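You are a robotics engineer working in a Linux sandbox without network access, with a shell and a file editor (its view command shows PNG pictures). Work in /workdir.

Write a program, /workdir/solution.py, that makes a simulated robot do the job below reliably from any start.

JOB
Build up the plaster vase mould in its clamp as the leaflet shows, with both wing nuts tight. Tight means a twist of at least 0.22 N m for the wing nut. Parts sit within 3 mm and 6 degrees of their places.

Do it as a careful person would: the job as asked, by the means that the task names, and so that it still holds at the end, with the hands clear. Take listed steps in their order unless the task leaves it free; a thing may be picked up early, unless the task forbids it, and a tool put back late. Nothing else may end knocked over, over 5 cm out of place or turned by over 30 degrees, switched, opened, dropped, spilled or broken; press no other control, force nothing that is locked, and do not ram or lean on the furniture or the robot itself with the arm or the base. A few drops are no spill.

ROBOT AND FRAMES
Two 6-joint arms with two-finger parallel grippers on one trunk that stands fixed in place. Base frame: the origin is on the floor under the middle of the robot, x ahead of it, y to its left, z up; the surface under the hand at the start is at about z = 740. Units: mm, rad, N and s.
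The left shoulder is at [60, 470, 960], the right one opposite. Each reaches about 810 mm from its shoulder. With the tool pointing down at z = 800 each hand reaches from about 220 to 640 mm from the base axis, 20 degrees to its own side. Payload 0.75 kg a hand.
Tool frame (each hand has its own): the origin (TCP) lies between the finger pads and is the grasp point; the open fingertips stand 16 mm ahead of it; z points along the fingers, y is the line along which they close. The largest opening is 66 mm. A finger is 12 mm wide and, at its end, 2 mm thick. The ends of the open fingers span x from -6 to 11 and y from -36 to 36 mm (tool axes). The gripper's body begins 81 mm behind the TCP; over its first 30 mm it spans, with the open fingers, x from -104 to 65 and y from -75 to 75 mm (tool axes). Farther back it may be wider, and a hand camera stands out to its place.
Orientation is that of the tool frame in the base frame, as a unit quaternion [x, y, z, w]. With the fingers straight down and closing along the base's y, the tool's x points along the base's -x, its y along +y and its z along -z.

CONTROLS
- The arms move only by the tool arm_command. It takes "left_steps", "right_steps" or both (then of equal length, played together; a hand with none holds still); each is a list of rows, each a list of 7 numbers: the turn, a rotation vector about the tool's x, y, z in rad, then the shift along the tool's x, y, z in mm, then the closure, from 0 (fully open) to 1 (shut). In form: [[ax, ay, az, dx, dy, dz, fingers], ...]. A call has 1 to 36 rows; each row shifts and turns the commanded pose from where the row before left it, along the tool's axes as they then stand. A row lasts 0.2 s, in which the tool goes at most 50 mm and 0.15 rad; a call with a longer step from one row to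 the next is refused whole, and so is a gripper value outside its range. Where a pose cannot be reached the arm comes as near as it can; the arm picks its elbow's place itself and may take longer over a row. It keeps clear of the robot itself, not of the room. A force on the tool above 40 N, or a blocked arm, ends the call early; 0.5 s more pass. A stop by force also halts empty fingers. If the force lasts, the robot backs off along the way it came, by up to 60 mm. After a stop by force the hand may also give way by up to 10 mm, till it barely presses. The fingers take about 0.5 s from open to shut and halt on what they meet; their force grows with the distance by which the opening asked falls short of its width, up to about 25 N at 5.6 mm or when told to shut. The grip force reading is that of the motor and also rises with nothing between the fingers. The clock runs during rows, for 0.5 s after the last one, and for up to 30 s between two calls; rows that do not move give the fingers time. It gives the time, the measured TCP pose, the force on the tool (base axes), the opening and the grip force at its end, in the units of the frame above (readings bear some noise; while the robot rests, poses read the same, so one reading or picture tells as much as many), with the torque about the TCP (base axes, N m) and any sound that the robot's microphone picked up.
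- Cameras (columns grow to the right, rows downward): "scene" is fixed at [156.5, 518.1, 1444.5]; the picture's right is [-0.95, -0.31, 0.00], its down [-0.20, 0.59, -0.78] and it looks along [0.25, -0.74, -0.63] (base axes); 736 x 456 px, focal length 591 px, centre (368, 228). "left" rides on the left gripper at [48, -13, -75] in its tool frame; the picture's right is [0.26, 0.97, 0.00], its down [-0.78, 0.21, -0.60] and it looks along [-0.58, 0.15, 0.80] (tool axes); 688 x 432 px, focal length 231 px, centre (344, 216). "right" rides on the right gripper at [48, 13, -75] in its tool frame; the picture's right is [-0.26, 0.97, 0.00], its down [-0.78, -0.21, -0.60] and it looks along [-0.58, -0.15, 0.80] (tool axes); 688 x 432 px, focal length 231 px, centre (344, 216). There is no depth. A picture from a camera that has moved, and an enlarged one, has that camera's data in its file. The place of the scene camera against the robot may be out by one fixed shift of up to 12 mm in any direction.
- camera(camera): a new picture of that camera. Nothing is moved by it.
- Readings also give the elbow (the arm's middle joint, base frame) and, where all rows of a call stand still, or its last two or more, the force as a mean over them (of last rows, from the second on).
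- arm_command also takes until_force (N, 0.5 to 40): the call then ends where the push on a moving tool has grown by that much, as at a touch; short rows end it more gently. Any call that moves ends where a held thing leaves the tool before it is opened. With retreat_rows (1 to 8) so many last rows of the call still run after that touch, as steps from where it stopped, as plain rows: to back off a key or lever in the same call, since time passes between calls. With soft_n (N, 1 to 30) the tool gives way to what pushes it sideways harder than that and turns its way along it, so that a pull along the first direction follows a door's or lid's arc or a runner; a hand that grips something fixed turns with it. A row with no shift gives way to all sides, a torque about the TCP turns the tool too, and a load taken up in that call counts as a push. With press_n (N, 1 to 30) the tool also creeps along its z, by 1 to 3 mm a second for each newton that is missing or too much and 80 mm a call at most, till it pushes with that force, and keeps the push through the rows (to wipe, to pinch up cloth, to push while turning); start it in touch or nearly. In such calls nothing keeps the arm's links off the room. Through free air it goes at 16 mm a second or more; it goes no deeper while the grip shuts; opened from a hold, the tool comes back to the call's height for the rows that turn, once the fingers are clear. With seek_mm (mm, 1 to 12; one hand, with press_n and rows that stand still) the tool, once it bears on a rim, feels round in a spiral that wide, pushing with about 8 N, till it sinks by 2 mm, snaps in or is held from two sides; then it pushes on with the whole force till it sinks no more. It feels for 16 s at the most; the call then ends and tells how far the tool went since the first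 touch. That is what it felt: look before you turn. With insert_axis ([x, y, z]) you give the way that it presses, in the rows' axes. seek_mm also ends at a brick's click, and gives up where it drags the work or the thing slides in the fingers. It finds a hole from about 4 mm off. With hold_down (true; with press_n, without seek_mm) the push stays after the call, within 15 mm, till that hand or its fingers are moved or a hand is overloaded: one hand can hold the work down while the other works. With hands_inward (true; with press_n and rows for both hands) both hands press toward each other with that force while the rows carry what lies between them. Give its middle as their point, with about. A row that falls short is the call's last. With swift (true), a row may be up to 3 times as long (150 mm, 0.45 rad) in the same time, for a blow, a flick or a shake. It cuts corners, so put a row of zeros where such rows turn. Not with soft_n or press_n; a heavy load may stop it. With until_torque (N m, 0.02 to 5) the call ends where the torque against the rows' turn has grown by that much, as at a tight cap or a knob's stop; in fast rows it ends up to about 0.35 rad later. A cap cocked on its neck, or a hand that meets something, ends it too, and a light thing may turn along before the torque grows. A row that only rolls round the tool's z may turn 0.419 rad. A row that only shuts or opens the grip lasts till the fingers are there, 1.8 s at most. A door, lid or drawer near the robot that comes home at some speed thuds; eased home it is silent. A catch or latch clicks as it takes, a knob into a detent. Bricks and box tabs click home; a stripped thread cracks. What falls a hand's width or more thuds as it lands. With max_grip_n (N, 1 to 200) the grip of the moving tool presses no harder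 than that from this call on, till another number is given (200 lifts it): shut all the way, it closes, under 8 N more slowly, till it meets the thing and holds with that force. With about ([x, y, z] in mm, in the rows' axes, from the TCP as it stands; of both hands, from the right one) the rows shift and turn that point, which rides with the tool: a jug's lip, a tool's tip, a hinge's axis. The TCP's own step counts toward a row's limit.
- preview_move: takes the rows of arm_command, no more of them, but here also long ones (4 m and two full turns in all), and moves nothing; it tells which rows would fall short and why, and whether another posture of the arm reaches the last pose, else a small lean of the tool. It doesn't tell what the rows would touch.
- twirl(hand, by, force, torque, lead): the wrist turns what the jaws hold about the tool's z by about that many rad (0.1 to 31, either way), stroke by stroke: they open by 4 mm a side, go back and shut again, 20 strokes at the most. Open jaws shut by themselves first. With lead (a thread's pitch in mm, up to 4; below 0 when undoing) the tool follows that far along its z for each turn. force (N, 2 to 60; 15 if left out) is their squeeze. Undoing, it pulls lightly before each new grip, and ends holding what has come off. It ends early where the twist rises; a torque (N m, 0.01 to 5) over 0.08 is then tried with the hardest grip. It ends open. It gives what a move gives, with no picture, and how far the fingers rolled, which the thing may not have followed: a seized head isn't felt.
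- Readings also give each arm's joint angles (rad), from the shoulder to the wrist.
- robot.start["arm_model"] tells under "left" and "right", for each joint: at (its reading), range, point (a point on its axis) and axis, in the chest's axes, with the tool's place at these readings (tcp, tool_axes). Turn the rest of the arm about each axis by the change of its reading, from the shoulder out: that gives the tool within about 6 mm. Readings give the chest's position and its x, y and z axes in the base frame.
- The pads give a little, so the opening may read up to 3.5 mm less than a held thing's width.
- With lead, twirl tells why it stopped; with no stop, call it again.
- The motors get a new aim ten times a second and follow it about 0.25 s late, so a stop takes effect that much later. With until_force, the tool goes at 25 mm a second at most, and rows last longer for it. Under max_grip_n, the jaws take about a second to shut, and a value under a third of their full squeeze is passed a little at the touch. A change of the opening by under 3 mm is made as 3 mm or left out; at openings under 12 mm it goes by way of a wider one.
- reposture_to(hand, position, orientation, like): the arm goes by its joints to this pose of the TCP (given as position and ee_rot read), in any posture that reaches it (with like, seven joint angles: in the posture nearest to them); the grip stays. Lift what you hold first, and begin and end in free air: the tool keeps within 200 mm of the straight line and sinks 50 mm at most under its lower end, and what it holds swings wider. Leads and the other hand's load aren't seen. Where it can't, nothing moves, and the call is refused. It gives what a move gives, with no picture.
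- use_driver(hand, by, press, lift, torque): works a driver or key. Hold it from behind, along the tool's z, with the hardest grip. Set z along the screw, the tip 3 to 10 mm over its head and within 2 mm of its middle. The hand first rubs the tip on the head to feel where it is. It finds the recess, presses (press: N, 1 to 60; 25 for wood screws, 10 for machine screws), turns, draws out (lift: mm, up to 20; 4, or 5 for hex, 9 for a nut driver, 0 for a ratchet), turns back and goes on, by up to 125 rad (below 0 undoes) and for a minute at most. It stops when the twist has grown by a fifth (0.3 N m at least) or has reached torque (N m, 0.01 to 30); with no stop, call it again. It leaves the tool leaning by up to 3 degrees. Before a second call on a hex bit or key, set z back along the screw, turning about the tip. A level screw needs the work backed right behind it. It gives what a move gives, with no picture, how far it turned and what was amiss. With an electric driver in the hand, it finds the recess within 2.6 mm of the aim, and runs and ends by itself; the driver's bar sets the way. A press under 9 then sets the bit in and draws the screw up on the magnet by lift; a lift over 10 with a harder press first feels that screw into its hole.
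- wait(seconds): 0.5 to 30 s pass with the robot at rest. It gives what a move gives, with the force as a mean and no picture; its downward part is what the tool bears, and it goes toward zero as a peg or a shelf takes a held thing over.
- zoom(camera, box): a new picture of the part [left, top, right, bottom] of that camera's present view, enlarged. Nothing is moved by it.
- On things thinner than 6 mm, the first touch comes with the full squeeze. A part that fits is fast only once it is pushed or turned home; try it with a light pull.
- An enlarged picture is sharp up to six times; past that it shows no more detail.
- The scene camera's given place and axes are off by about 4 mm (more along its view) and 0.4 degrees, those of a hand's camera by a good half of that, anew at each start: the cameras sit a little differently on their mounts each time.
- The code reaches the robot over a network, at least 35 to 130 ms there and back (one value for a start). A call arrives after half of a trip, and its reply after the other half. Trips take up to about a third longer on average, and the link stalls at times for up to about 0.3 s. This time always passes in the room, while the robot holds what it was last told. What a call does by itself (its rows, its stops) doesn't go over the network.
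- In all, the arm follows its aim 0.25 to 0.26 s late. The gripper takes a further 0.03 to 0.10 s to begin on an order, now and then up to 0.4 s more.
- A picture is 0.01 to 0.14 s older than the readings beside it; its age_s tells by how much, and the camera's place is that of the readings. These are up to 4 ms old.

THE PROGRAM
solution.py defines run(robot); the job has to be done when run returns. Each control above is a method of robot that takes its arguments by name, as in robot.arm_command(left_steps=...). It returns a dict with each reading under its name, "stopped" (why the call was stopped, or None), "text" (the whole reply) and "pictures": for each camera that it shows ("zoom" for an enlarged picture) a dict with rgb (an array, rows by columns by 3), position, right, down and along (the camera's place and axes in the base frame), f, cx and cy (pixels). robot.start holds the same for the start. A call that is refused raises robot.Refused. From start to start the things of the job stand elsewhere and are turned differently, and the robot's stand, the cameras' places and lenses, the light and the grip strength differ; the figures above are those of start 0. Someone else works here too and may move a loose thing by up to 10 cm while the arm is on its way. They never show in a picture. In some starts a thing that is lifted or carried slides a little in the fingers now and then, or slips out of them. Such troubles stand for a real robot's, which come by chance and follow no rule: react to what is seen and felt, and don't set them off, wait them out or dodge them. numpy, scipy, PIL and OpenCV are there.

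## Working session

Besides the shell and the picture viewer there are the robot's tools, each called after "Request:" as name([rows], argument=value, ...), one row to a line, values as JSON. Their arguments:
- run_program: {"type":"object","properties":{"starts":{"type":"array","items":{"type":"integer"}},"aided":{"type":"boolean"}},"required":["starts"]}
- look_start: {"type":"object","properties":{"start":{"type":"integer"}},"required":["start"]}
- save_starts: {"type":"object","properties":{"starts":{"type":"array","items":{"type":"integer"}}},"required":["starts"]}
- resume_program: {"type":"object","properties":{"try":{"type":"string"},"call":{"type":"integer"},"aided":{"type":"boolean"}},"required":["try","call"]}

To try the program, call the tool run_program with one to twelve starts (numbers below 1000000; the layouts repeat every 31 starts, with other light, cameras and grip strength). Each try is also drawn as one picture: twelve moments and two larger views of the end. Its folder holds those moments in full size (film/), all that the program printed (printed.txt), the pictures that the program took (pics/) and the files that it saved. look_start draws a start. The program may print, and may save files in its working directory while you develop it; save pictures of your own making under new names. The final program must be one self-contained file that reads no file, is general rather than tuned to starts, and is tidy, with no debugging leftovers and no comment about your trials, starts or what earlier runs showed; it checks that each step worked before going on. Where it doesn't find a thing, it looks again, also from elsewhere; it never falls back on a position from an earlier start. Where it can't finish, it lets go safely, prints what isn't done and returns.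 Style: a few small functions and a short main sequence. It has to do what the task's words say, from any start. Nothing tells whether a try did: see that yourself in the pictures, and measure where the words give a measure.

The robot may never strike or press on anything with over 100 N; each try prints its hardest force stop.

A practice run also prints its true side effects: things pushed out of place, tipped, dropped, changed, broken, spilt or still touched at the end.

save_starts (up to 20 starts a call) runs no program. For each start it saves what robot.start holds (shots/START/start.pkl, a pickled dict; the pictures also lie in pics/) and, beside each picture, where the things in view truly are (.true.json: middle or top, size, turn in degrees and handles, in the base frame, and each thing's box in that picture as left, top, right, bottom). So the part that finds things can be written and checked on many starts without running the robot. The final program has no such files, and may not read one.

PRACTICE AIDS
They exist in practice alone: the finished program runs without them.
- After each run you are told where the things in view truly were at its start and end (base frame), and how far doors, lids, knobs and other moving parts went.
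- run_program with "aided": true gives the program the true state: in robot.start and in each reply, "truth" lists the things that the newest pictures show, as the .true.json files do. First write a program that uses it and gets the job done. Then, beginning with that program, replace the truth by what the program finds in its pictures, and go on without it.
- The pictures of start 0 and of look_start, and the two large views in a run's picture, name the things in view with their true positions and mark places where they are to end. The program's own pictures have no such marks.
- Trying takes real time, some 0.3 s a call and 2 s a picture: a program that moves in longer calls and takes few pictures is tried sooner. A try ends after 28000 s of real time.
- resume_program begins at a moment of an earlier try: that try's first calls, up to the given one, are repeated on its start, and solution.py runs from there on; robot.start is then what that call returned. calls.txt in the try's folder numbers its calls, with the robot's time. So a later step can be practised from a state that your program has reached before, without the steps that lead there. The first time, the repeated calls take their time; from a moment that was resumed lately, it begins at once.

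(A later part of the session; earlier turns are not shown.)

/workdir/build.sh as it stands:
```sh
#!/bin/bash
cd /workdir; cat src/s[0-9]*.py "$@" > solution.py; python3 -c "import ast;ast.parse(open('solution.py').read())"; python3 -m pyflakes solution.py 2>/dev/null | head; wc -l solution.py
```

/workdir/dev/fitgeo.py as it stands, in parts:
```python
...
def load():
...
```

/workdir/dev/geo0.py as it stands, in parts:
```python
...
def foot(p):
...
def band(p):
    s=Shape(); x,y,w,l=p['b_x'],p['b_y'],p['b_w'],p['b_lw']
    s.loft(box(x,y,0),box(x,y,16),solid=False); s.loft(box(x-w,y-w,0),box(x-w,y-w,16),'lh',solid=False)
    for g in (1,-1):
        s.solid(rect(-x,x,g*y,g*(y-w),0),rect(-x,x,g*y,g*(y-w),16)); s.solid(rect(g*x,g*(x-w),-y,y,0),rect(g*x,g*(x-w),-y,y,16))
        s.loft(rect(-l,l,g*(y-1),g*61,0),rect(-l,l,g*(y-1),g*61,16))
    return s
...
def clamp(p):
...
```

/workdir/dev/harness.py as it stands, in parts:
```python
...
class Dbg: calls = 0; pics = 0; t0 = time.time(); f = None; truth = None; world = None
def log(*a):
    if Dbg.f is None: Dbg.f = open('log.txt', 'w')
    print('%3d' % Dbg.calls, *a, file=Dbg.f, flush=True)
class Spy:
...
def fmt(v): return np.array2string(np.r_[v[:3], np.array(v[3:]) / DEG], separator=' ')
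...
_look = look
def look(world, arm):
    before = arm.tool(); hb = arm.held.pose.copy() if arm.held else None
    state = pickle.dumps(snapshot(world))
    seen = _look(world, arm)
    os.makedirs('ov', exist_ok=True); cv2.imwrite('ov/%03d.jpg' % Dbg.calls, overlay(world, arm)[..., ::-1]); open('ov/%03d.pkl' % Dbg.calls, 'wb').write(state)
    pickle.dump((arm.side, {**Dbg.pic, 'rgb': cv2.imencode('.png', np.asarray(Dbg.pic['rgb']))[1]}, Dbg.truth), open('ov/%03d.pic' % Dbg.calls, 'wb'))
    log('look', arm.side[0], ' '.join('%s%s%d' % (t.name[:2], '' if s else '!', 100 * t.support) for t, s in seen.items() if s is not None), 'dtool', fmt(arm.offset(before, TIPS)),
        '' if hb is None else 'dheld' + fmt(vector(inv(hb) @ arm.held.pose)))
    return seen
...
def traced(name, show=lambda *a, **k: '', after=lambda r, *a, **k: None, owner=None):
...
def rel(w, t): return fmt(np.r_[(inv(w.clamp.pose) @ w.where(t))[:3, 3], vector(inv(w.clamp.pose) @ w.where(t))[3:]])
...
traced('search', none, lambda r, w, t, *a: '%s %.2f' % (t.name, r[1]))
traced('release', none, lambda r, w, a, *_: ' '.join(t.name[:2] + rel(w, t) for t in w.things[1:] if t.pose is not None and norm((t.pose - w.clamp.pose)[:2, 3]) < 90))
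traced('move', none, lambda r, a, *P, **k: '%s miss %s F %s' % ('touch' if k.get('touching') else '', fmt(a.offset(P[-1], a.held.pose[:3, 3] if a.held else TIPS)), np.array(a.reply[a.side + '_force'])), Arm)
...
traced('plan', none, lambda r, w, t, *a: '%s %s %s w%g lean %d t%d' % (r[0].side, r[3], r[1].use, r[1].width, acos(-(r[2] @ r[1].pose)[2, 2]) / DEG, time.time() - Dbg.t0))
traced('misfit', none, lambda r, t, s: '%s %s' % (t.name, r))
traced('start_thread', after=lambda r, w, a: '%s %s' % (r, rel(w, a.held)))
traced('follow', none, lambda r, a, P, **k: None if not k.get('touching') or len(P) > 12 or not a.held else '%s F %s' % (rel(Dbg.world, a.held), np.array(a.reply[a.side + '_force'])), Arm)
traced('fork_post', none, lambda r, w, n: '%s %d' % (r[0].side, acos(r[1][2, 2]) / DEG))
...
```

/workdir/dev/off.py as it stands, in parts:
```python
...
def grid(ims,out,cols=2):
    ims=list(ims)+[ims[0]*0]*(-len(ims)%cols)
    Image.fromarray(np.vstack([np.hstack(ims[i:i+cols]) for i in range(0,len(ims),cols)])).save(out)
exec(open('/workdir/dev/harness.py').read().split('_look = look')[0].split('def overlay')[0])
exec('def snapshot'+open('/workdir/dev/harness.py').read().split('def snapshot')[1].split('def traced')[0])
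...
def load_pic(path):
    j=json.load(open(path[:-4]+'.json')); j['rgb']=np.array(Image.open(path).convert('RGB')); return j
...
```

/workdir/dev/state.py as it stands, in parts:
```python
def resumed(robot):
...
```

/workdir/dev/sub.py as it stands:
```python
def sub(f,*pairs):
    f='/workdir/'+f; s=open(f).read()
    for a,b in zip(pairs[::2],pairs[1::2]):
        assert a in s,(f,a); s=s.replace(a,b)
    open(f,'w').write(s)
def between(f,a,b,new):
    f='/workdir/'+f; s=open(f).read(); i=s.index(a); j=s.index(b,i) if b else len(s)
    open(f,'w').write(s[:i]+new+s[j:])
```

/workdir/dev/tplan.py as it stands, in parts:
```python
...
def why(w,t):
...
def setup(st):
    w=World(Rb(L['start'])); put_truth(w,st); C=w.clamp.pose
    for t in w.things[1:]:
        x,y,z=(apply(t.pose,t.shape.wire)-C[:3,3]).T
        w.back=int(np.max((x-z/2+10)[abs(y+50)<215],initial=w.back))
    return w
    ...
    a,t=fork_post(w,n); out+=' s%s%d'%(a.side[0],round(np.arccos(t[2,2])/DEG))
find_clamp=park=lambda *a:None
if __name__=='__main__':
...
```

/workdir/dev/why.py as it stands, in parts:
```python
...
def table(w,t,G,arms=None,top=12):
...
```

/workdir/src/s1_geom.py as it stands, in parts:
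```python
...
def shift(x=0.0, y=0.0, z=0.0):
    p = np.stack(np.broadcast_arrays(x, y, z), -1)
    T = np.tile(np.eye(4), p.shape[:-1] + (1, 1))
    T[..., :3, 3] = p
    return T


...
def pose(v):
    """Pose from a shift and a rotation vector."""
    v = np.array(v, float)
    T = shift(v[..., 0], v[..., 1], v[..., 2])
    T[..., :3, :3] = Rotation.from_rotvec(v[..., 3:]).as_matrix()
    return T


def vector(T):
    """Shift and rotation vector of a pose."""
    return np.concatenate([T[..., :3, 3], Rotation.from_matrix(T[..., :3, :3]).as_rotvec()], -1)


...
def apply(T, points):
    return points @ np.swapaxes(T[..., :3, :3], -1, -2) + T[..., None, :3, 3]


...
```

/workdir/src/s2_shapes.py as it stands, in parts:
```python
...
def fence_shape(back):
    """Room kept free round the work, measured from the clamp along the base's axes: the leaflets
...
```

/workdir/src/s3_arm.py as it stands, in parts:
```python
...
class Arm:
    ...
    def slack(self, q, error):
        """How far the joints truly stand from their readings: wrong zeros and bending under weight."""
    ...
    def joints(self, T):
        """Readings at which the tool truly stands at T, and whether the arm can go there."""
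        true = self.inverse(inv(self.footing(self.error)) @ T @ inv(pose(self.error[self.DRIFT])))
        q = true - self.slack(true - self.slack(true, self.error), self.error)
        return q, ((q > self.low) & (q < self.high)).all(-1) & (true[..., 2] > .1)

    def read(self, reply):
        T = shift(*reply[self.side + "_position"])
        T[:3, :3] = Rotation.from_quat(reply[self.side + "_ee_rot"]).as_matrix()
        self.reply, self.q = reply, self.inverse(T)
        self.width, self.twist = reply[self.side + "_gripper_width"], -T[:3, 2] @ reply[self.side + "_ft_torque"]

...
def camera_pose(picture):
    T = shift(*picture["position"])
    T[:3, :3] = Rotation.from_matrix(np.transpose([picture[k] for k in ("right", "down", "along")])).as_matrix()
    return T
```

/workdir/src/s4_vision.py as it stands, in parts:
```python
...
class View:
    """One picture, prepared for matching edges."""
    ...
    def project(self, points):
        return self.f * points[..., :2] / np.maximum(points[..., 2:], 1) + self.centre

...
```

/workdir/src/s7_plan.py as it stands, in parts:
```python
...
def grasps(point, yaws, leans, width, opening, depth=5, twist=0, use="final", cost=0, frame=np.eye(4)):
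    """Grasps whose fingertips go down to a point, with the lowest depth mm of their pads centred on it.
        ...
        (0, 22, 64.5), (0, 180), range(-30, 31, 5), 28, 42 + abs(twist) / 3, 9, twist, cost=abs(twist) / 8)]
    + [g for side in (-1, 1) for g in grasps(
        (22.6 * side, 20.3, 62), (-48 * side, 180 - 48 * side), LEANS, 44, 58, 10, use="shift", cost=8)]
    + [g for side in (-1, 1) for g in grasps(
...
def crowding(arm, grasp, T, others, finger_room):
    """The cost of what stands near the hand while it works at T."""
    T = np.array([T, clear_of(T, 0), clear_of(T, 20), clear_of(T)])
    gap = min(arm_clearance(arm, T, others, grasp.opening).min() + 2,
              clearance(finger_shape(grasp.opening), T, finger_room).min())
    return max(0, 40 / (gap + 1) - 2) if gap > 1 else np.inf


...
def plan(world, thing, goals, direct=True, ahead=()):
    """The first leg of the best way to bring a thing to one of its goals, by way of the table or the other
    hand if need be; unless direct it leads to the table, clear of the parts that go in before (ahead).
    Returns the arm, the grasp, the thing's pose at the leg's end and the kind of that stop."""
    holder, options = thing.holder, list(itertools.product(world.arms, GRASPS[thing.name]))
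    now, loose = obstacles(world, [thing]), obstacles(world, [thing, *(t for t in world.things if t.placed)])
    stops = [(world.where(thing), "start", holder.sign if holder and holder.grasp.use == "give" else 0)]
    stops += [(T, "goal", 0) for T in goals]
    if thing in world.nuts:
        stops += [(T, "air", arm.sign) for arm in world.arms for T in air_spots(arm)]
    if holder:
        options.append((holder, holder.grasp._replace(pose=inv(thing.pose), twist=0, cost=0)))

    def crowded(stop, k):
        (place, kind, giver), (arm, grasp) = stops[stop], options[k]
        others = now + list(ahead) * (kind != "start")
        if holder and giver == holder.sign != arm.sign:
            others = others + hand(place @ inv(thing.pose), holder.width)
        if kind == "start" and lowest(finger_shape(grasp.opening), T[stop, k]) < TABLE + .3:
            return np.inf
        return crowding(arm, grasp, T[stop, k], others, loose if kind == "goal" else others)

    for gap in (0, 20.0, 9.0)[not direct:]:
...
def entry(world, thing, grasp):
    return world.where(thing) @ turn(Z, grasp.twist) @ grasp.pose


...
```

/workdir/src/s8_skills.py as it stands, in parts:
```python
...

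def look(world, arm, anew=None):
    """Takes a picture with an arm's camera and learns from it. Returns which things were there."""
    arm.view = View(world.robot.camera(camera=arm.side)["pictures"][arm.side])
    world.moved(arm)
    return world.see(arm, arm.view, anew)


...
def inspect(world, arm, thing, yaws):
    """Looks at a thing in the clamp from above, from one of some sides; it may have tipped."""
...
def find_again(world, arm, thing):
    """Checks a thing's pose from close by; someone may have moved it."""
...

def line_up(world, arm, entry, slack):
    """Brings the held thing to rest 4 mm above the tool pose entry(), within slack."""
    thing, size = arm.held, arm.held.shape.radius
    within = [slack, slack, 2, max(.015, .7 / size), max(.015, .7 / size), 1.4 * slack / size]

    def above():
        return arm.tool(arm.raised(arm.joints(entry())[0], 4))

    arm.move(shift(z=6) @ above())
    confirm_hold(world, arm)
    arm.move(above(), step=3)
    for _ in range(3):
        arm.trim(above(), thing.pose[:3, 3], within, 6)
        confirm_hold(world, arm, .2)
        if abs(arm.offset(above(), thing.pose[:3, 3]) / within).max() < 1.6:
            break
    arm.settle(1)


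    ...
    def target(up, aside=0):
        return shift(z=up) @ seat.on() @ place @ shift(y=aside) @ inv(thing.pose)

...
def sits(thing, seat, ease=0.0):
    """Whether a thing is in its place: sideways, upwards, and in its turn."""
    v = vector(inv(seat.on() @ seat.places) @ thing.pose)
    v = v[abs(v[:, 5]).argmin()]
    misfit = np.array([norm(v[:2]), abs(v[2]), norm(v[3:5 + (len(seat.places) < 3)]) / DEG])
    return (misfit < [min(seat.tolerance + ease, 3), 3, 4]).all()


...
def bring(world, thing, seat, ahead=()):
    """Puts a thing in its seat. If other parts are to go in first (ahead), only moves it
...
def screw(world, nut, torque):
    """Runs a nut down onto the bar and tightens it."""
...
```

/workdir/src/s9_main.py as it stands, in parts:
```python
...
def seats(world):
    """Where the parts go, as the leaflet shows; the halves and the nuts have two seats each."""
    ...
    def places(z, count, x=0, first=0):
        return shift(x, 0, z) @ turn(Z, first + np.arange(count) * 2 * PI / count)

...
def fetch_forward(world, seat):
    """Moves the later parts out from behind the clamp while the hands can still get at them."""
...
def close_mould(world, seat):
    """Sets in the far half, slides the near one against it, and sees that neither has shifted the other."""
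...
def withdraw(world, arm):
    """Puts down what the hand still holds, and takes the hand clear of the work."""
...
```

```bash
cd /workdir; cat > /tmp/ed.py <<'EOF'
exec(open('/workdir/dev/sub.py').read())
sub('src/s8_skills.py',
'''    if thing in world.nuts:
        return find_again(world, arm, thing)
    for yaws in (-45, 0, -80), (-80, 0, -45):
        inspect(world, arm, thing, yaws)
        if sits(thing, seat, ease):
            return
''','''    if thing in world.nuts and look(world, arm)[thing]:
        return
    for yaws in (-45, 0, -80), (-80, 0, -45):
        inspect(world, arm, thing, yaws)
        if sits(thing, seat, ease) or thing in world.nuts:
            return
''',
'''def line_up(world, arm, entry, slack):
    """Brings the held thing to rest 4 mm above the tool pose entry(), within slack."""''',
'''def line_up(world, arm, target, slack):
    """Brings the held thing to rest 4 mm above the tool pose target(), within slack."""''',
'arm.joints(entry())[0]','arm.joints(target())[0]')
sub('src/s7_plan.py',
'''        return crowding(arm, grasp, T[stop, k], others, loose if kind == "goal" else others)''',
'''        seated = kind == "goal" or kind == "start" and thing.placed
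        return crowding(arm, grasp, T[stop, k], others, loose if seated else others)''')
sub('dev/harness.py',
'def look(world, arm):','def look(world, arm, anew=None):',
'_look(world, arm)','_look(world, arm, anew)',
"log('look', arm.side[0],","log('look', arm.side[0] + ' anew' * bool(anew),",
"traced('release', none,","traced('leave_in_place', lambda *a: '',",
"traced('misfit', none, lambda r, t, s: '%s %s' % (t.name, r))",
"""def misfit(t, s):
    v = vector(inv(s.on() @ s.places) @ t.pose); return fmt(v[abs(v[:, 5]).argmin()])
traced('sits', none, lambda r, t, s, *a: '%s %s %s' % (t.name, r, misfit(t, s)))
traced('inspect', none, lambda r, w, a, t, y: '%s %s' % (t.name, rel(w, t))); traced('carry'); traced('draw_out')
traced('sink', none, lambda r, a, d: '%.1f %s F %s' % (d, rel(Dbg.world, a.held), np.array(a.reply[a.side + '_force'])), Arm)
traced('check_hold', none, lambda r, w, a, *_: '%s %s' % (r and round(r, 1), rel(w, a.held)))""",
"traced('follow', none, lambda r, a, P, **k: None if not k.get('touching') or len(P) > 12 or not a.held else",
"traced('follow', none, lambda r, a, P, **k: None if not k.get('touching') or len(P) > 12 or not a.held or a.held.name != 'wing nut' else",
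)
EOF
python3 /tmp/ed.py
cat > dev/x1.py <<'EOF'
_run = run
def run(robot):
    try:
        _run(Spy(robot)); log('END t%d' % (time.time() - Dbg.t0))
    except Exception:
        log(traceback.format_exc()); print(traceback.format_exc()[-100:])
_build = build
def build(w):
    Dbg.world = w
    try:
        _build(w); log('DONE')
    except Exception:
        log('FAILED', traceback.format_exc()); raise
EOF
cat > dev/x5.py <<'EOF'
def run(robot):
    w = resumed(robot)
    try:
        seat = seats(w); a, b = w.halves
        if b.placed and not a.placed or a.placed and b.placed and a.pose[1, 1] * (seat[a].on() @ seat[a].places[0])[1, 1] < 0: w.halves.reverse(); seat = seats(w)
        if not w.foot.placed: fetch_forward(w, seat); bring(w, w.foot, seat[w.foot])
        if not a.placed and not b.placed and not a.holder and not b.holder: fetch_forward(w, seat)
        if not w.band.placed and not w.band.holder: close_mould(w, seat)
        for thing in w.band, w.collar, w.bar, *w.nuts:
            if not thing.placed: bring(w, thing, seat[thing])
            if thing in w.nuts and thing.pose[2, 3] > 894.9: screw(w, thing, .4)
        log('DONE t%d' % (time.time() - Dbg.t0)); print('DONE')
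    except Exception:
        log('FAILED', traceback.format_exc()); print(traceback.format_exc()[-100:])
    for arm in w.arms: withdraw(w, arm)
EOF
cat > dev/sum.sh <<'EOF'
#!/bin/bash
# one line per run: parts with their calls, troubles
for d in "$@"; do echo "== $d"; awk '/ BRING | SCREW /{printf "%s %s%s ", $1, ($2=="SCREW"?"SCREW":$3), ""} / sits .*False/{printf "\n   %s\n", $0} /TROUBLE|STOPPED|TEXT|DONE|FAILED|^Trouble|Error/{if ($0 !~ /twist|torque/) printf "\n   %s\n", substr($0,1,130)}' /workdir/runs/$d/log.txt | grep -v '^ *$' | uniq; echo; done
EOF
sed -i 's/^find_clamp=park=lambda \*a:None/find_clamp=park=lambda *a:None/' dev/tplan.py
export OMP_NUM_THREADS=1 OPENBLAS_NUM_THREADS=1
./build.sh; (timeout 550 python3 dev/tplan.py 16 17 0 1 2 3 4 5 6 7 > /tmp/a.txt 2>&1 &); timeout 550 python3 dev/tplan.py 8 9 10 11 12 13 14 15 18 19; sleep 20; cat /tmp/a.txt
```

```text
1640 solution.py
8 143 |*wi r14h/14L|fo r0/0|mo l25/25T r30/30T r15/15|mo r15/15|ba r10/10|co r14/14|ba r12/12|wi r42/48T r4/4 sr2|wi l0h/45A r33/12T l28/28 sl22 sr2 73
9 136 |fo r42/42|mo l15/15|mo l0/0|ba r15/15|co l14/14|ba l12/12|wi l0h/45A r33/12 sr6|wi l7h/7L r0h/45A l33/12 sl2 sr6 37
10 140 |fo r42/42|mo l5t-14/5T l30/30|mo l15/15|ba r20/20|co l21/21|ba l24/24|wi l14D/14L l0h/45A r33/12 sr12|wi l42/48T l12/12 sl8 sr12 56
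11 136 |fo r0/0|mo r20/20T r15/15|mo l20/20|ba r10/10|co l21/21|ba r12/12|wi r7h/45A l37/8T r0/0 sr0|wi l0h/45A r37/8T l12/12 sl8 sr0 60
12 151 |*wi r14/14L|*wi r21H/21L|fo r0/0|mo l0/0T r36/36T r15/15|mo r30/30|ba r10/10|co r28/28|ba r20/20|wi l0h/45A r33/12 sr2|wi l0h/45A r33/12T l28/28 sl22 sr2 48
13 176 |*wi r21h/21L|fo r0/0|mo l30t29/30|mo l15/15|ba r10/10|co l21/21|ba r16/16|wi r0h/0L l0h/45A r33/12 sr0|wi r0h/45A l33/12 sl8 sr0 23
14 142 |*wi r21/21L|*wi l14D/14L|fo r0/0|mo l0/0T r25/25T r5/5|mo l25t-14/25|ba r10/10|co r21/21|ba r16/16|wi l0h/45A r33/12 sr0|wi l7h/45A r29/16 sl14 sr0 23
15 136 |fo r7/7T r35/35|mo l25t-14/25|mo l15/15|ba r25/25|co l21/21|ba l24/24|wi r42/48T r16/16 sr12|wi l42/48T l12/12 sl8 sr12 32
18 152 |*co r14/14T|fo r7/7|mo l25/25T r35C/35T r0/0|mo r15t-14/15|ba r10/10|co r14/14|ba r0/0|wi r0h/0L l0h/45A r33/12 sr0|wi l0h/45A r33/12 sr8 sr0 32
19 136 |fo r0/0T r35/35|mo l30t-29/30|mo l15/15|ba l20/20|co l21/21|ba l24/24|wi r42/48T r16/16 sr12|wi r0h/45A l33/12 sl8 sr12 33
16 146 |*wi l35D/35L|fo r7/7T r42/42|mo l0/0|mo l0/0|ba l10/10|co l7/7|ba l4/4|wi r21h/21L r0h/45A l37/8T r16/16 sr14|wi r21h/45A l34/12 sl0 sr14 96
17 163 |fo r7/7|mo l28C/28T r30/30|mo FAIL[('r', 0, -99, ''), ('l', 7, -5.6, 'body-fence', 28, 2.1)]|ba r10/10|co r42/42|ba r16/16|wi r0h/0L l0h/45A r33/12 sr4|wi l0h/45A r33/12T r28/28 sr22 sr4 77
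0 147 |*wi r21h/21L|fo r0/0|mo l15/15T r10/10|mo l25t-29/25T r10/10|ba r10/10|co r14/14|ba r0/0|wi l0h/45A r33/12 sr0|wi r7h/48A l34/12T r12/12 sr8 sr0 45
1 136 |*wi r21H/21L|fo r7/7|mo l30/30T r15/15|mo r42C/42T r5/5|ba r10/10|co r21/21|ba r12/12|wi l21h/45A r34/12 sr2|wi l0h/45A r33/12T l28/28 sl22 sr2 72
2 172 |*wi r42D/42L|fo r0/0|mo l30t-29/30|mo l20/20|ba r10/10|co l21/21|ba r16/16|wi l0h/45A r33/12 sr0|wi l21h/49A r41/4T l12/12 sl8 sr0 36
3 136 |fo r7/7|mo l20/20T r30/30|mo l0/0T r30/30|ba r10/10|co l42/42|ba r12/12|wi l0h/45A r33/12 sr2|wi l0h/45A r33/12T l28/28 sl22 sr2 35
4 136 |fo r0/0|mo l25t-14/25|mo l20/20|ba r10/10|co l21/21|ba r12/12|wi l21h/45A r34/12 sr0|wi l21h/49A r41/4T l12/12 sl8 sr0 28
```

```bash
cd /workdir; cat /tmp/a.txt | tail -3; export OMP_NUM_THREADS=1 OPENBLAS_NUM_THREADS=1; python3 dev/why.py | head -50; ls shots/17 shots/17/pics; cat dev/truth.py
```

```text
2 172 |*wi r42D/42L|fo r0/0|mo l30t-29/30|mo l20/20|ba r10/10|co l21/21|ba r16/16|wi l0h/45A r33/12 sr0|wi l21h/49A r41/4T l12/12 sl8 sr0 36
3 136 |fo r7/7|mo l20/20T r30/30|mo l0/0T r30/30|ba r10/10|co l42/42|ba r12/12|wi l0h/45A r33/12 sr2|wi l0h/45A r33/12T l28/28 sl22 sr2 35
4 136 |fo r0/0|mo l25t-14/25|mo l20/20|ba r10/10|co l21/21|ba r12/12|wi l21h/45A r34/12 sr0|wi l21h/49A r41/4T l12/12 sl8 sr0 28
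((np.float64(-5.6), 'body-fence'), 'l', 26, 0, 28, np.float64(2.1), np.float64(-7.6), np.float64(4.2), -23, 0)
((np.float64(-10.8), 'body-fence'), 'l', 26, 0, 32, np.float64(1.4), np.float64(-12.8), np.float64(4.2), -23, 0)
((np.float64(-13.6), 'body-fence'), 'l', 26, 0, 36, np.float64(1.7), np.float64(-15.6), np.float64(4.1), -23, 0)
((np.float64(-21.4), 'body-fence'), 'l', 44, 0, 35, np.float64(2.8), np.float64(-23.4), np.float64(4.7), -48, 0)
((np.float64(-26.2), 'body-fence'), 'l', 44, 0, 35, np.float64(2.5), np.float64(-28.2), np.float64(4.5), -48, 1)
((np.float64(-27.3), 'body-fence'), 'l', 44, 0, 42, np.float64(2.3), np.float64(-29.3), np.float64(4.4), -48, 0)
((np.float64(-27.9), 'body-fence'), 'l', 44, 0, 42, np.float64(2.3), np.float64(-29.9), np.float64(4.4), -48, 1)

((np.float64(6.0), 'body-mould half'), 'l', 25, 0, 42, np.float64(2.8), np.float64(25.0), np.float64(0.0), -6, 0)
((np.float64(-0.0), 'body-mould half'), 'l', 25, 0, 42, np.float64(2.6), np.float64(25.0), np.float64(-2.0), -6, 1)
((np.float64(-0.4), 'body-fence'), 'l', 25, 0, 35, np.float64(1.6), np.float64(-2.4), np.float64(0.9), -6, 0)
((np.float64(-0.4), 'body-fence'), 'l', 25, 0, 28, np.float64(3.0), np.float64(-2.4), np.float64(0.4), -6, 1)
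((np.float64(-0.5), 'body-fence'), 'l', 25, 0, 35, np.float64(1.5), np.float64(-2.5), np.float64(-0.6), -6, 1)
((np.float64(-0.8), 'body-fence'), 'l', 25, 0, 49, np.float64(4.1), np.float64(-2.8), np.float64(-1.3), -6, 0)
((np.float64(-0.8), 'body-fence'), 'l', 25, 0, 42, np.float64(2.3), np.float64(-2.8), np.float64(0.0), -6, 0)
((np.float64(-2.7), 'body-mould half'), 'l', 25, 0, 42, np.float64(2.4), np.float64(-2.8), np.float64(-2.0), -6, 1)
((np.float64(-3.0), 'body-mould half'), 'l', 25, 0, 49, np.float64(3.0), np.float64(25.0), np.float64(-1.3), -6, 0)
((np.float64(-5.3), 'body-mould half'), 'l', 25, 0, 49, np.float64(3.0), np.float64(25.0), np.float64(-4.4), -6, 1)
((np.float64(-13.9), 'body-mould half'), 'l', 25, 0, 49, np.float64(4.2), np.float64(-2.8), np.float64(-4.4), -6, 1)

((np.float64(-3.5), 'body-fence'), 'l', 27, 0, 28, np.float64(2.9), np.float64(-5.5), np.float64(3.1), -28, 0)
((np.float64(-7.0), 'body-fence'), 'l', 27, 0, 35, np.float64(1.5), np.float64(-9.0), np.float64(2.9), -27, 0)
((np.float64(-12.7), 'body-fence'), 'l', 27, 0, 42, np.float64(4.0), np.float64(-14.7), np.float64(2.6), -28, 0)

146
((np.float64(1.9), 'body-clamp'), 'l', 32, 0, 35, np.float64(3.2), np.float64(25.0), np.float64(6.6), -23, 0)
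((np.float64(1.9), 'body-clamp'), 'l', 32, 0, 35, np.float64(2.8), np.float64(25.0), np.float64(6.5), -23, 1)
((np.float64(0.4), 'fing-fence'), 'r', 32, 0, 35, np.float64(2.5), np.float64(25.0), np.float64(3.0), 47, 0)
((np.float64(-2.0), 'fing-fence'), 'r', 32, 0, 42, np.float64(3.3), np.float64(6.0), np.float64(6.4), 67, 0)
((np.float64(-2.3), 'body-clamp'), 'l', 32, 0, 42, np.float64(3.5), np.float64(25.0), np.float64(6.4), -23, 0)
((np.float64(-3.4), 'body-clamp'), 'l', 14, 0, 35, np.float64(2.2), np.float64(25.0), np.float64(2.7), -48, 0)
((np.float64(-4.7), 'body-foot piece'), 'r', 32, 0, 42, np.float64(3.3), np.float64(-5.4), np.float64(6.8), 66, 1)
((np.float64(-4.8), 'body-clamp'), 'l', 32, 0, 42, np.float64(3.6), np.float64(25.0), np.float64(6.8), -23, 1)
((np.float64(-12.3), 'body-clamp'), 'l', 11, 0, 42, np.float64(3.2), np.float64(11.1), np.float64(2.0), -68, 0)
((np.float64(-13.6), 'body-clamp'), 'r', 38, 0, 50, np.float64(5.9), np.float64(25.0), np.float64(7.6), 22, 0)
((np.float64(-13.9), 'body-clamp'), 'r', 38, 0, 45, np.float64(4.7), np.float64(25.0), np.float64(7.7), 22, 1)
((np.float64(-15.3), 'body-clamp'), 'l', 11, 0, 42, np.float64(3.2), np.float64(10.4), np.float64(1.4), -67, 1)
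shots/17:
pics
start.pkl

shots/17/pics:
000_left.json
000_left.png
000_left.true.json
000_right.json
000_right.png
000_right.true.json
000_scene.json
000_scene.png
000_scene.true.json
NAMES={'plaster foot piece':'foot piece','plaster mould half':'mould half','mould band':'band','plaster pouring collar':'collar','clamp bar':'bar','wing nut':'wing nut'}
def true_pose(t):
    x,y,z=t['centre']; T=shift(x,y,740)@turn(Z,t['yaw']*DEG)
    if t['name']=='plaster mould half': T=T@shift(0,-18,0)
    if t['name']=='wing nut': T=T@shift(0,10.5,8.45)@turn(X,PI/2)
    return T
def true_layout(st):
    c,T=pickle.load(open('/workdir/dev/lay.pkl','rb'))[st%31]
    return [('clamp',shift(*c,740)@turn(Z,PI/2))]+[(NAMES[t['name']],true_pose(t)) for t in T if t['name'] in NAMES]
def put_truth(w,st,spread=(.4,.4,.1,.05,.05,.4)):
    L=true_layout(st)
    for t in w.things:
        k=[i for i,(n,_) in enumerate(L) if n==t.name]
        if k: w.put(t,L.pop(k[0])[1],spread)
        else: print('missing',st,t.name)
def pose_error(name,T,st):
    best=None
    for n,U in true_layout(st):
        if n!=name: continue
        d=(T[:3,3]-U[:3,3]); y=wrap(heading(T)-heading(U),{'mould half':2*PI,'wing nut':2*PI,'collar':1e-6}.get(name,PI))
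        if best is None or norm(d)<best[0]: best=(norm(d),y/DEG)
    return best
```

Request:
look_start(start=17)

```text
clock: 0.0
left_position: [276.3, 88.2, 1069.0]
left_ee_rot: [0.001, 1.0, 0.006, -0.003]
left_force: [-0.4, -0.3, 0.9]
left_ft_torque: [-0.02, -0.03, 0.01]
left_gripper_width: 66.1
left_finger_force: 0.1
left_joint angles: [1.056, 0.295, 0.0, 1.147, 0.0, 1.714, 1.054]
left_elbow: [130.9, 344.9, 1229.9]
right_position: [366.5, -200.8, 1026.1]
right_ee_rot: [-0.001, 1.0, -0.003, -0.004]
right_force: [0.5, -0.1, 0.4]
right_ft_torque: [0.02, -0.02, 0.0]
right_gripper_width: 66.1
right_finger_force: 0.1
right_joint angles: [0.721, 0.175, 0.0, 1.459, 0.002, 1.518, 0.717]
right_elbow: [143.0, -397.1, 1245.0]
chest position: [-0.1, -0.0, 960.0]
chest axes: [[1.0, -0.0004, 0.0], [0.0004, 1.0, 0.0], [0.0, 0.0, 1.0]]
pictures: runs/023_start17/pics/000_scene.png, runs/023_start17/pics/000_right.png, runs/023_start17/pics/000_left.png
```

View /workdir/runs/023_start17/pics/000_scene.png

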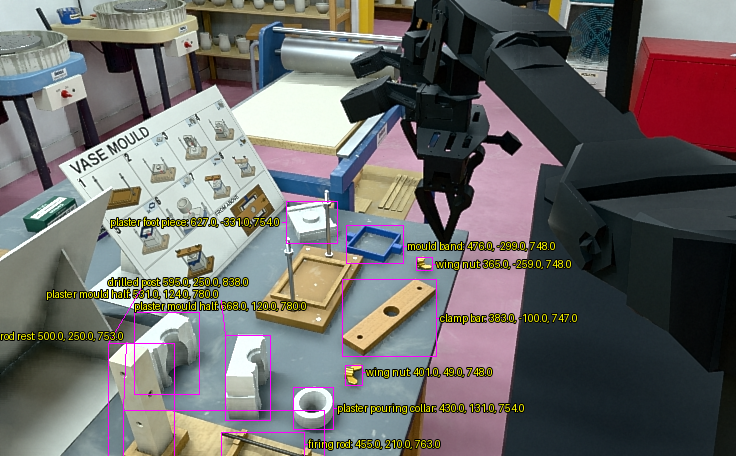

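```bash
cd /workdir; python3 -c "
import pickle
L=pickle.load(open('dev/lay.pkl','rb'))
c,T=L[17]; print(c)
for t in T: print(t['name'],[round(t['centre'][0]-c[0]),round(t['centre'][1]-c[1]),round(t['centre'][2])],t.get('size'),t.get('yaw'))
import json
for t in json.load(open('shots/17/pics/000_scene.true.json')): print(t)
" | cut -c1-220; cat /tmp/a.txt | tail -3
```

```text
[ 540. -130.]
plaster foot piece [87, -201, 754] [112.0, 80.0, 29.0] -51.0
plaster mould half [128, 250, 780] [88.0, 44.0, 80.0] -96.0
plaster mould half [-9, 254, 780] [88.0, 44.0, 80.0] -73.0
mould band [-64, -169, 748] [91.0, 122.0, 16.0] -97.0
plaster pouring collar [-110, 261, 754] [54.0, 54.0, 29.0] -170.0
clamp bar [-157, 30, 747] [200.0, 46.0, 14.0] 68.0
wing nut [-139, 179, 748] [39.0, 17.0, 21.0] -84.0
wing nut [-175, -129, 748] [39.0, 17.0, 21.0] -52.0
firing rod [-85, 340, 763] [140.0, 5.0, 5.0] 0.0
firing rod [-85, 380, 763] [140.0, 5.0, 5.0] 0.0
firing rod [-85, 420, 763] [140.0, 5.0, 5.0] 0.0
drilled post [55, 380, 838] [30.0, 30.0, 178.0] -90.0
rod rest [-40, 380, 753] [120.0, 260.0, 27.0] -90.0
time_s
things
4 136 |fo r0/0|mo l25t-14/25|mo l20/20|ba r10/10|co l21/21|ba r12/12|wi l21h/45A r34/12 sr0|wi l21h/49A r41/4T l12/12 sl8 sr0 28
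5 146 |*co l14/14T|*wi l35D/35L|fo r7/7|mo l30/30|mo l15t14/15|ba r10/10|co l21/21|ba r12/12|wi l0h/45A r33/12 sr0|wi l7h/7L r0h/45A l33/12 sl8 sr0 58
6 153 |*wi r28H/28L|*wi l35D/35L|fo r7/7|mo l5/5T r30/30|mo r5/5|ba r10/10|co l42/42|ba r12/12|wi l0h/45A r33/12 sr2|wi l0h/45A r33/12T l28/28 sl22 sr2 66
```

```bash
cd /workdir; cat > /tmp/f.py <<'EOF'
import sys; sys.argv=['x']
exec(open('/workdir/dev/why.py').read().split("if __name__=='__main__':\n  w=setup(17)")[0])
w=setup(17); t=max(w.halves,key=lambda t:t.pose[0,3])
for yaw,y in ((73,6),(77,5),(80,5),(83,4),(86,3),(90,3)):
    G=[g for side in (-1,1) for g in grasps((26.5*side,y,64),(-yaw*side,180-yaw*side),range(-48,49,4),26,42,8,use='shift')]
    print(yaw); table(w,t,G,top=3)
ims=[]
for st in (17,4):
  w=setup(st)
  for cam in ('scene','left'):
    pic=load_pic(f'/workdir/shots/{st}/pics/000_{cam}.png'); v=View(pic); M=inv(camera_pose(pic))@shift(*w.clamp.pose[:3,3]); im=pic['rgb'].copy()
    for c in fence_shape(w.back).corners[:2]:
        for a,b in [(i,(i+1)%4) for i in range(4)]+[(4+i,4+(i+1)%4) for i in range(4)]+[(i,i+4) for i in range(4)]:
            P=apply(M,np.linspace(c[a],c[b],60)); P=P[P[:,2]>50]
            for u in v.project(P): cv2.circle(im,(int(u[0]),int(u[1])),1,(255,0,0),-1)
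    ims.append(cv2.resize(im,(736,456)))
grid(ims,'/tmp/f.png',2)
EOF
export OMP_NUM_THREADS=1 OPENBLAS_NUM_THREADS=1; python3 /tmp/f.py | sed 's/np.float64//g'
```

```text
73
(((-5.7), 'body-fence'), 'l', 26, 0, 28, (2.0), (-7.7), (4.7), -23, 0)
(((-10.7), 'body-fence'), 'l', 26, 0, 32, (1.4), (-12.7), (4.7), -23, 0)
(((-12.6), 'body-fence'), 'l', 26, 0, 40, (3.1), (-14.6), (4.5), -23, 0)
77
(((-9.9), 'body-fence'), 'l', 26, 0, 28, (2.0), (-11.9), (5.6), -19, 0)
(((-12.5), 'body-fence'), 'l', 26, 0, 40, (2.9), (-14.5), (5.4), -19, 0)
(((-12.7), 'body-fence'), 'l', 26, 0, 44, (5.7), (-14.7), (3.3), -19, 1)
80
(((-3.2), 'body-mould half'), 'l', 26, 0, 48, (4.9), (25.0), (0.7), 3, 1)
(((-3.5), 'body-mould half'), 'l', 26, 0, 48, (4.9), (25.0), (3.7), 3, 0)
(((-12.7), 'body-fence'), 'l', 26, 0, 28, (4.1), (-14.7), (5.1), -16, 1)
83
(((4.2), 'body-mould half'), 'l', 26, 0, 44, (4.0), (25.0), (1.9), 0, 1)
(((0.7), 'body-mould half'), 'l', 26, 0, 44, (4.2), (25.0), (4.4), 0, 0)
(((-3.1), 'body-mould half'), 'l', 26, 0, 48, (3.4), (25.0), (0.5), 0, 1)
86
(((7.7), 'body-mould half'), 'l', 26, 0, 40, (3.7), (25.0), (2.9), -2, 1)
(((6.5), 'body-mould half'), 'l', 26, 0, 40, (4.4), (25.0), (4.7), -2, 0)
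(((4.6), 'body-mould half'), 'l', 26, 0, 44, (2.8), (25.0), (1.8), -2, 1)
90
(((9.7), 'body-mould half'), 'l', 26, 0, 36, (4.4), (25.0), (2.2), -6, 1)
(((6.2), 'body-mould half'), 'l', 26, 0, 40, (2.9), (25.0), (3.2), -6, 0)
(((3.4), 'body-mould half'), 'l', 26, 0, 40, (2.6), (25.0), (1.4), -6, 1)
```

View /tmp/f.png

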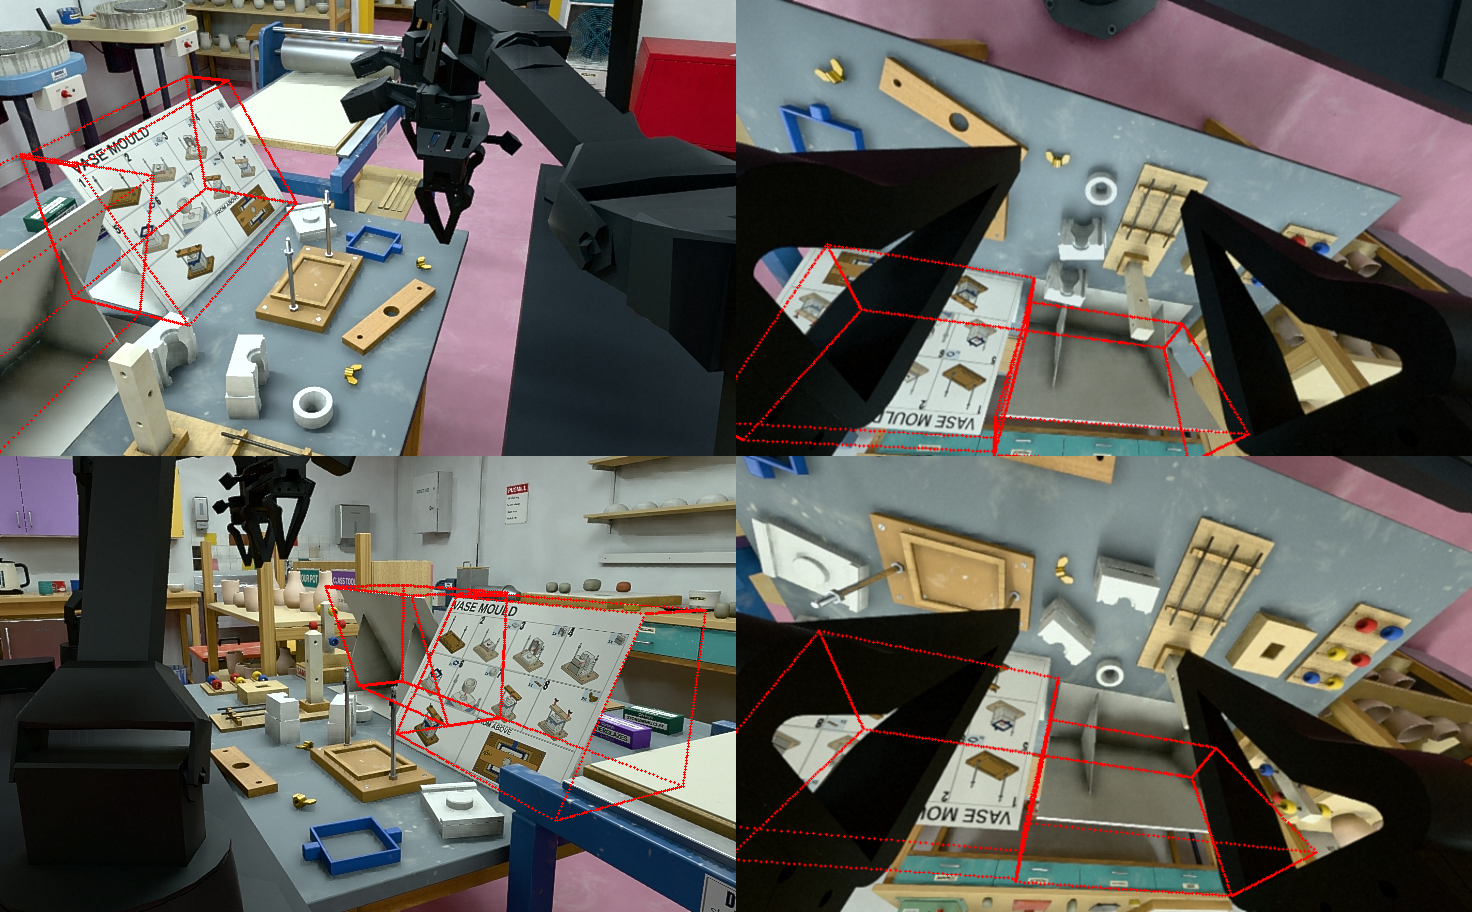

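```bash
cd /workdir; cat > /tmp/ed.py <<'EOF'
exec(open('/workdir/dev/sub.py').read())
sub('src/s7_plan.py',
'''    + [g for side in (-1, 1) for g in grasps(
        (26 * side, 6, 64), (-73 * side, 180 - 73 * side), range(-36, 37, 4), 26, 42, 8, use="shift", cost=14)],''',
'''    + [g for side in (-1, 1) for yaw in (73, 86) for g in grasps(
        (26.5 * side, 5, 64), (-yaw * side, 180 - yaw * side), range(-42, 43, 6), 26, 42, 8, use="shift", cost=14)],''')
EOF
python3 /tmp/ed.py; export OMP_NUM_THREADS=1 OPENBLAS_NUM_THREADS=1; python3 dev/tplan.py 17; cp -r src bak/src_023; ./build.sh dev/harness.py dev/x1.py
```

```text
17 163 |fo r7/7|mo l42/42T r30/30|mo l0t14/0T r30t14/30|ba r10/10|co r42/42|ba r16/16|wi r0h/0L l0h/45A r33/12 sr4|wi l0h/45A r33/12T r28/28 sr22 sr4 70
1742 solution.py
```

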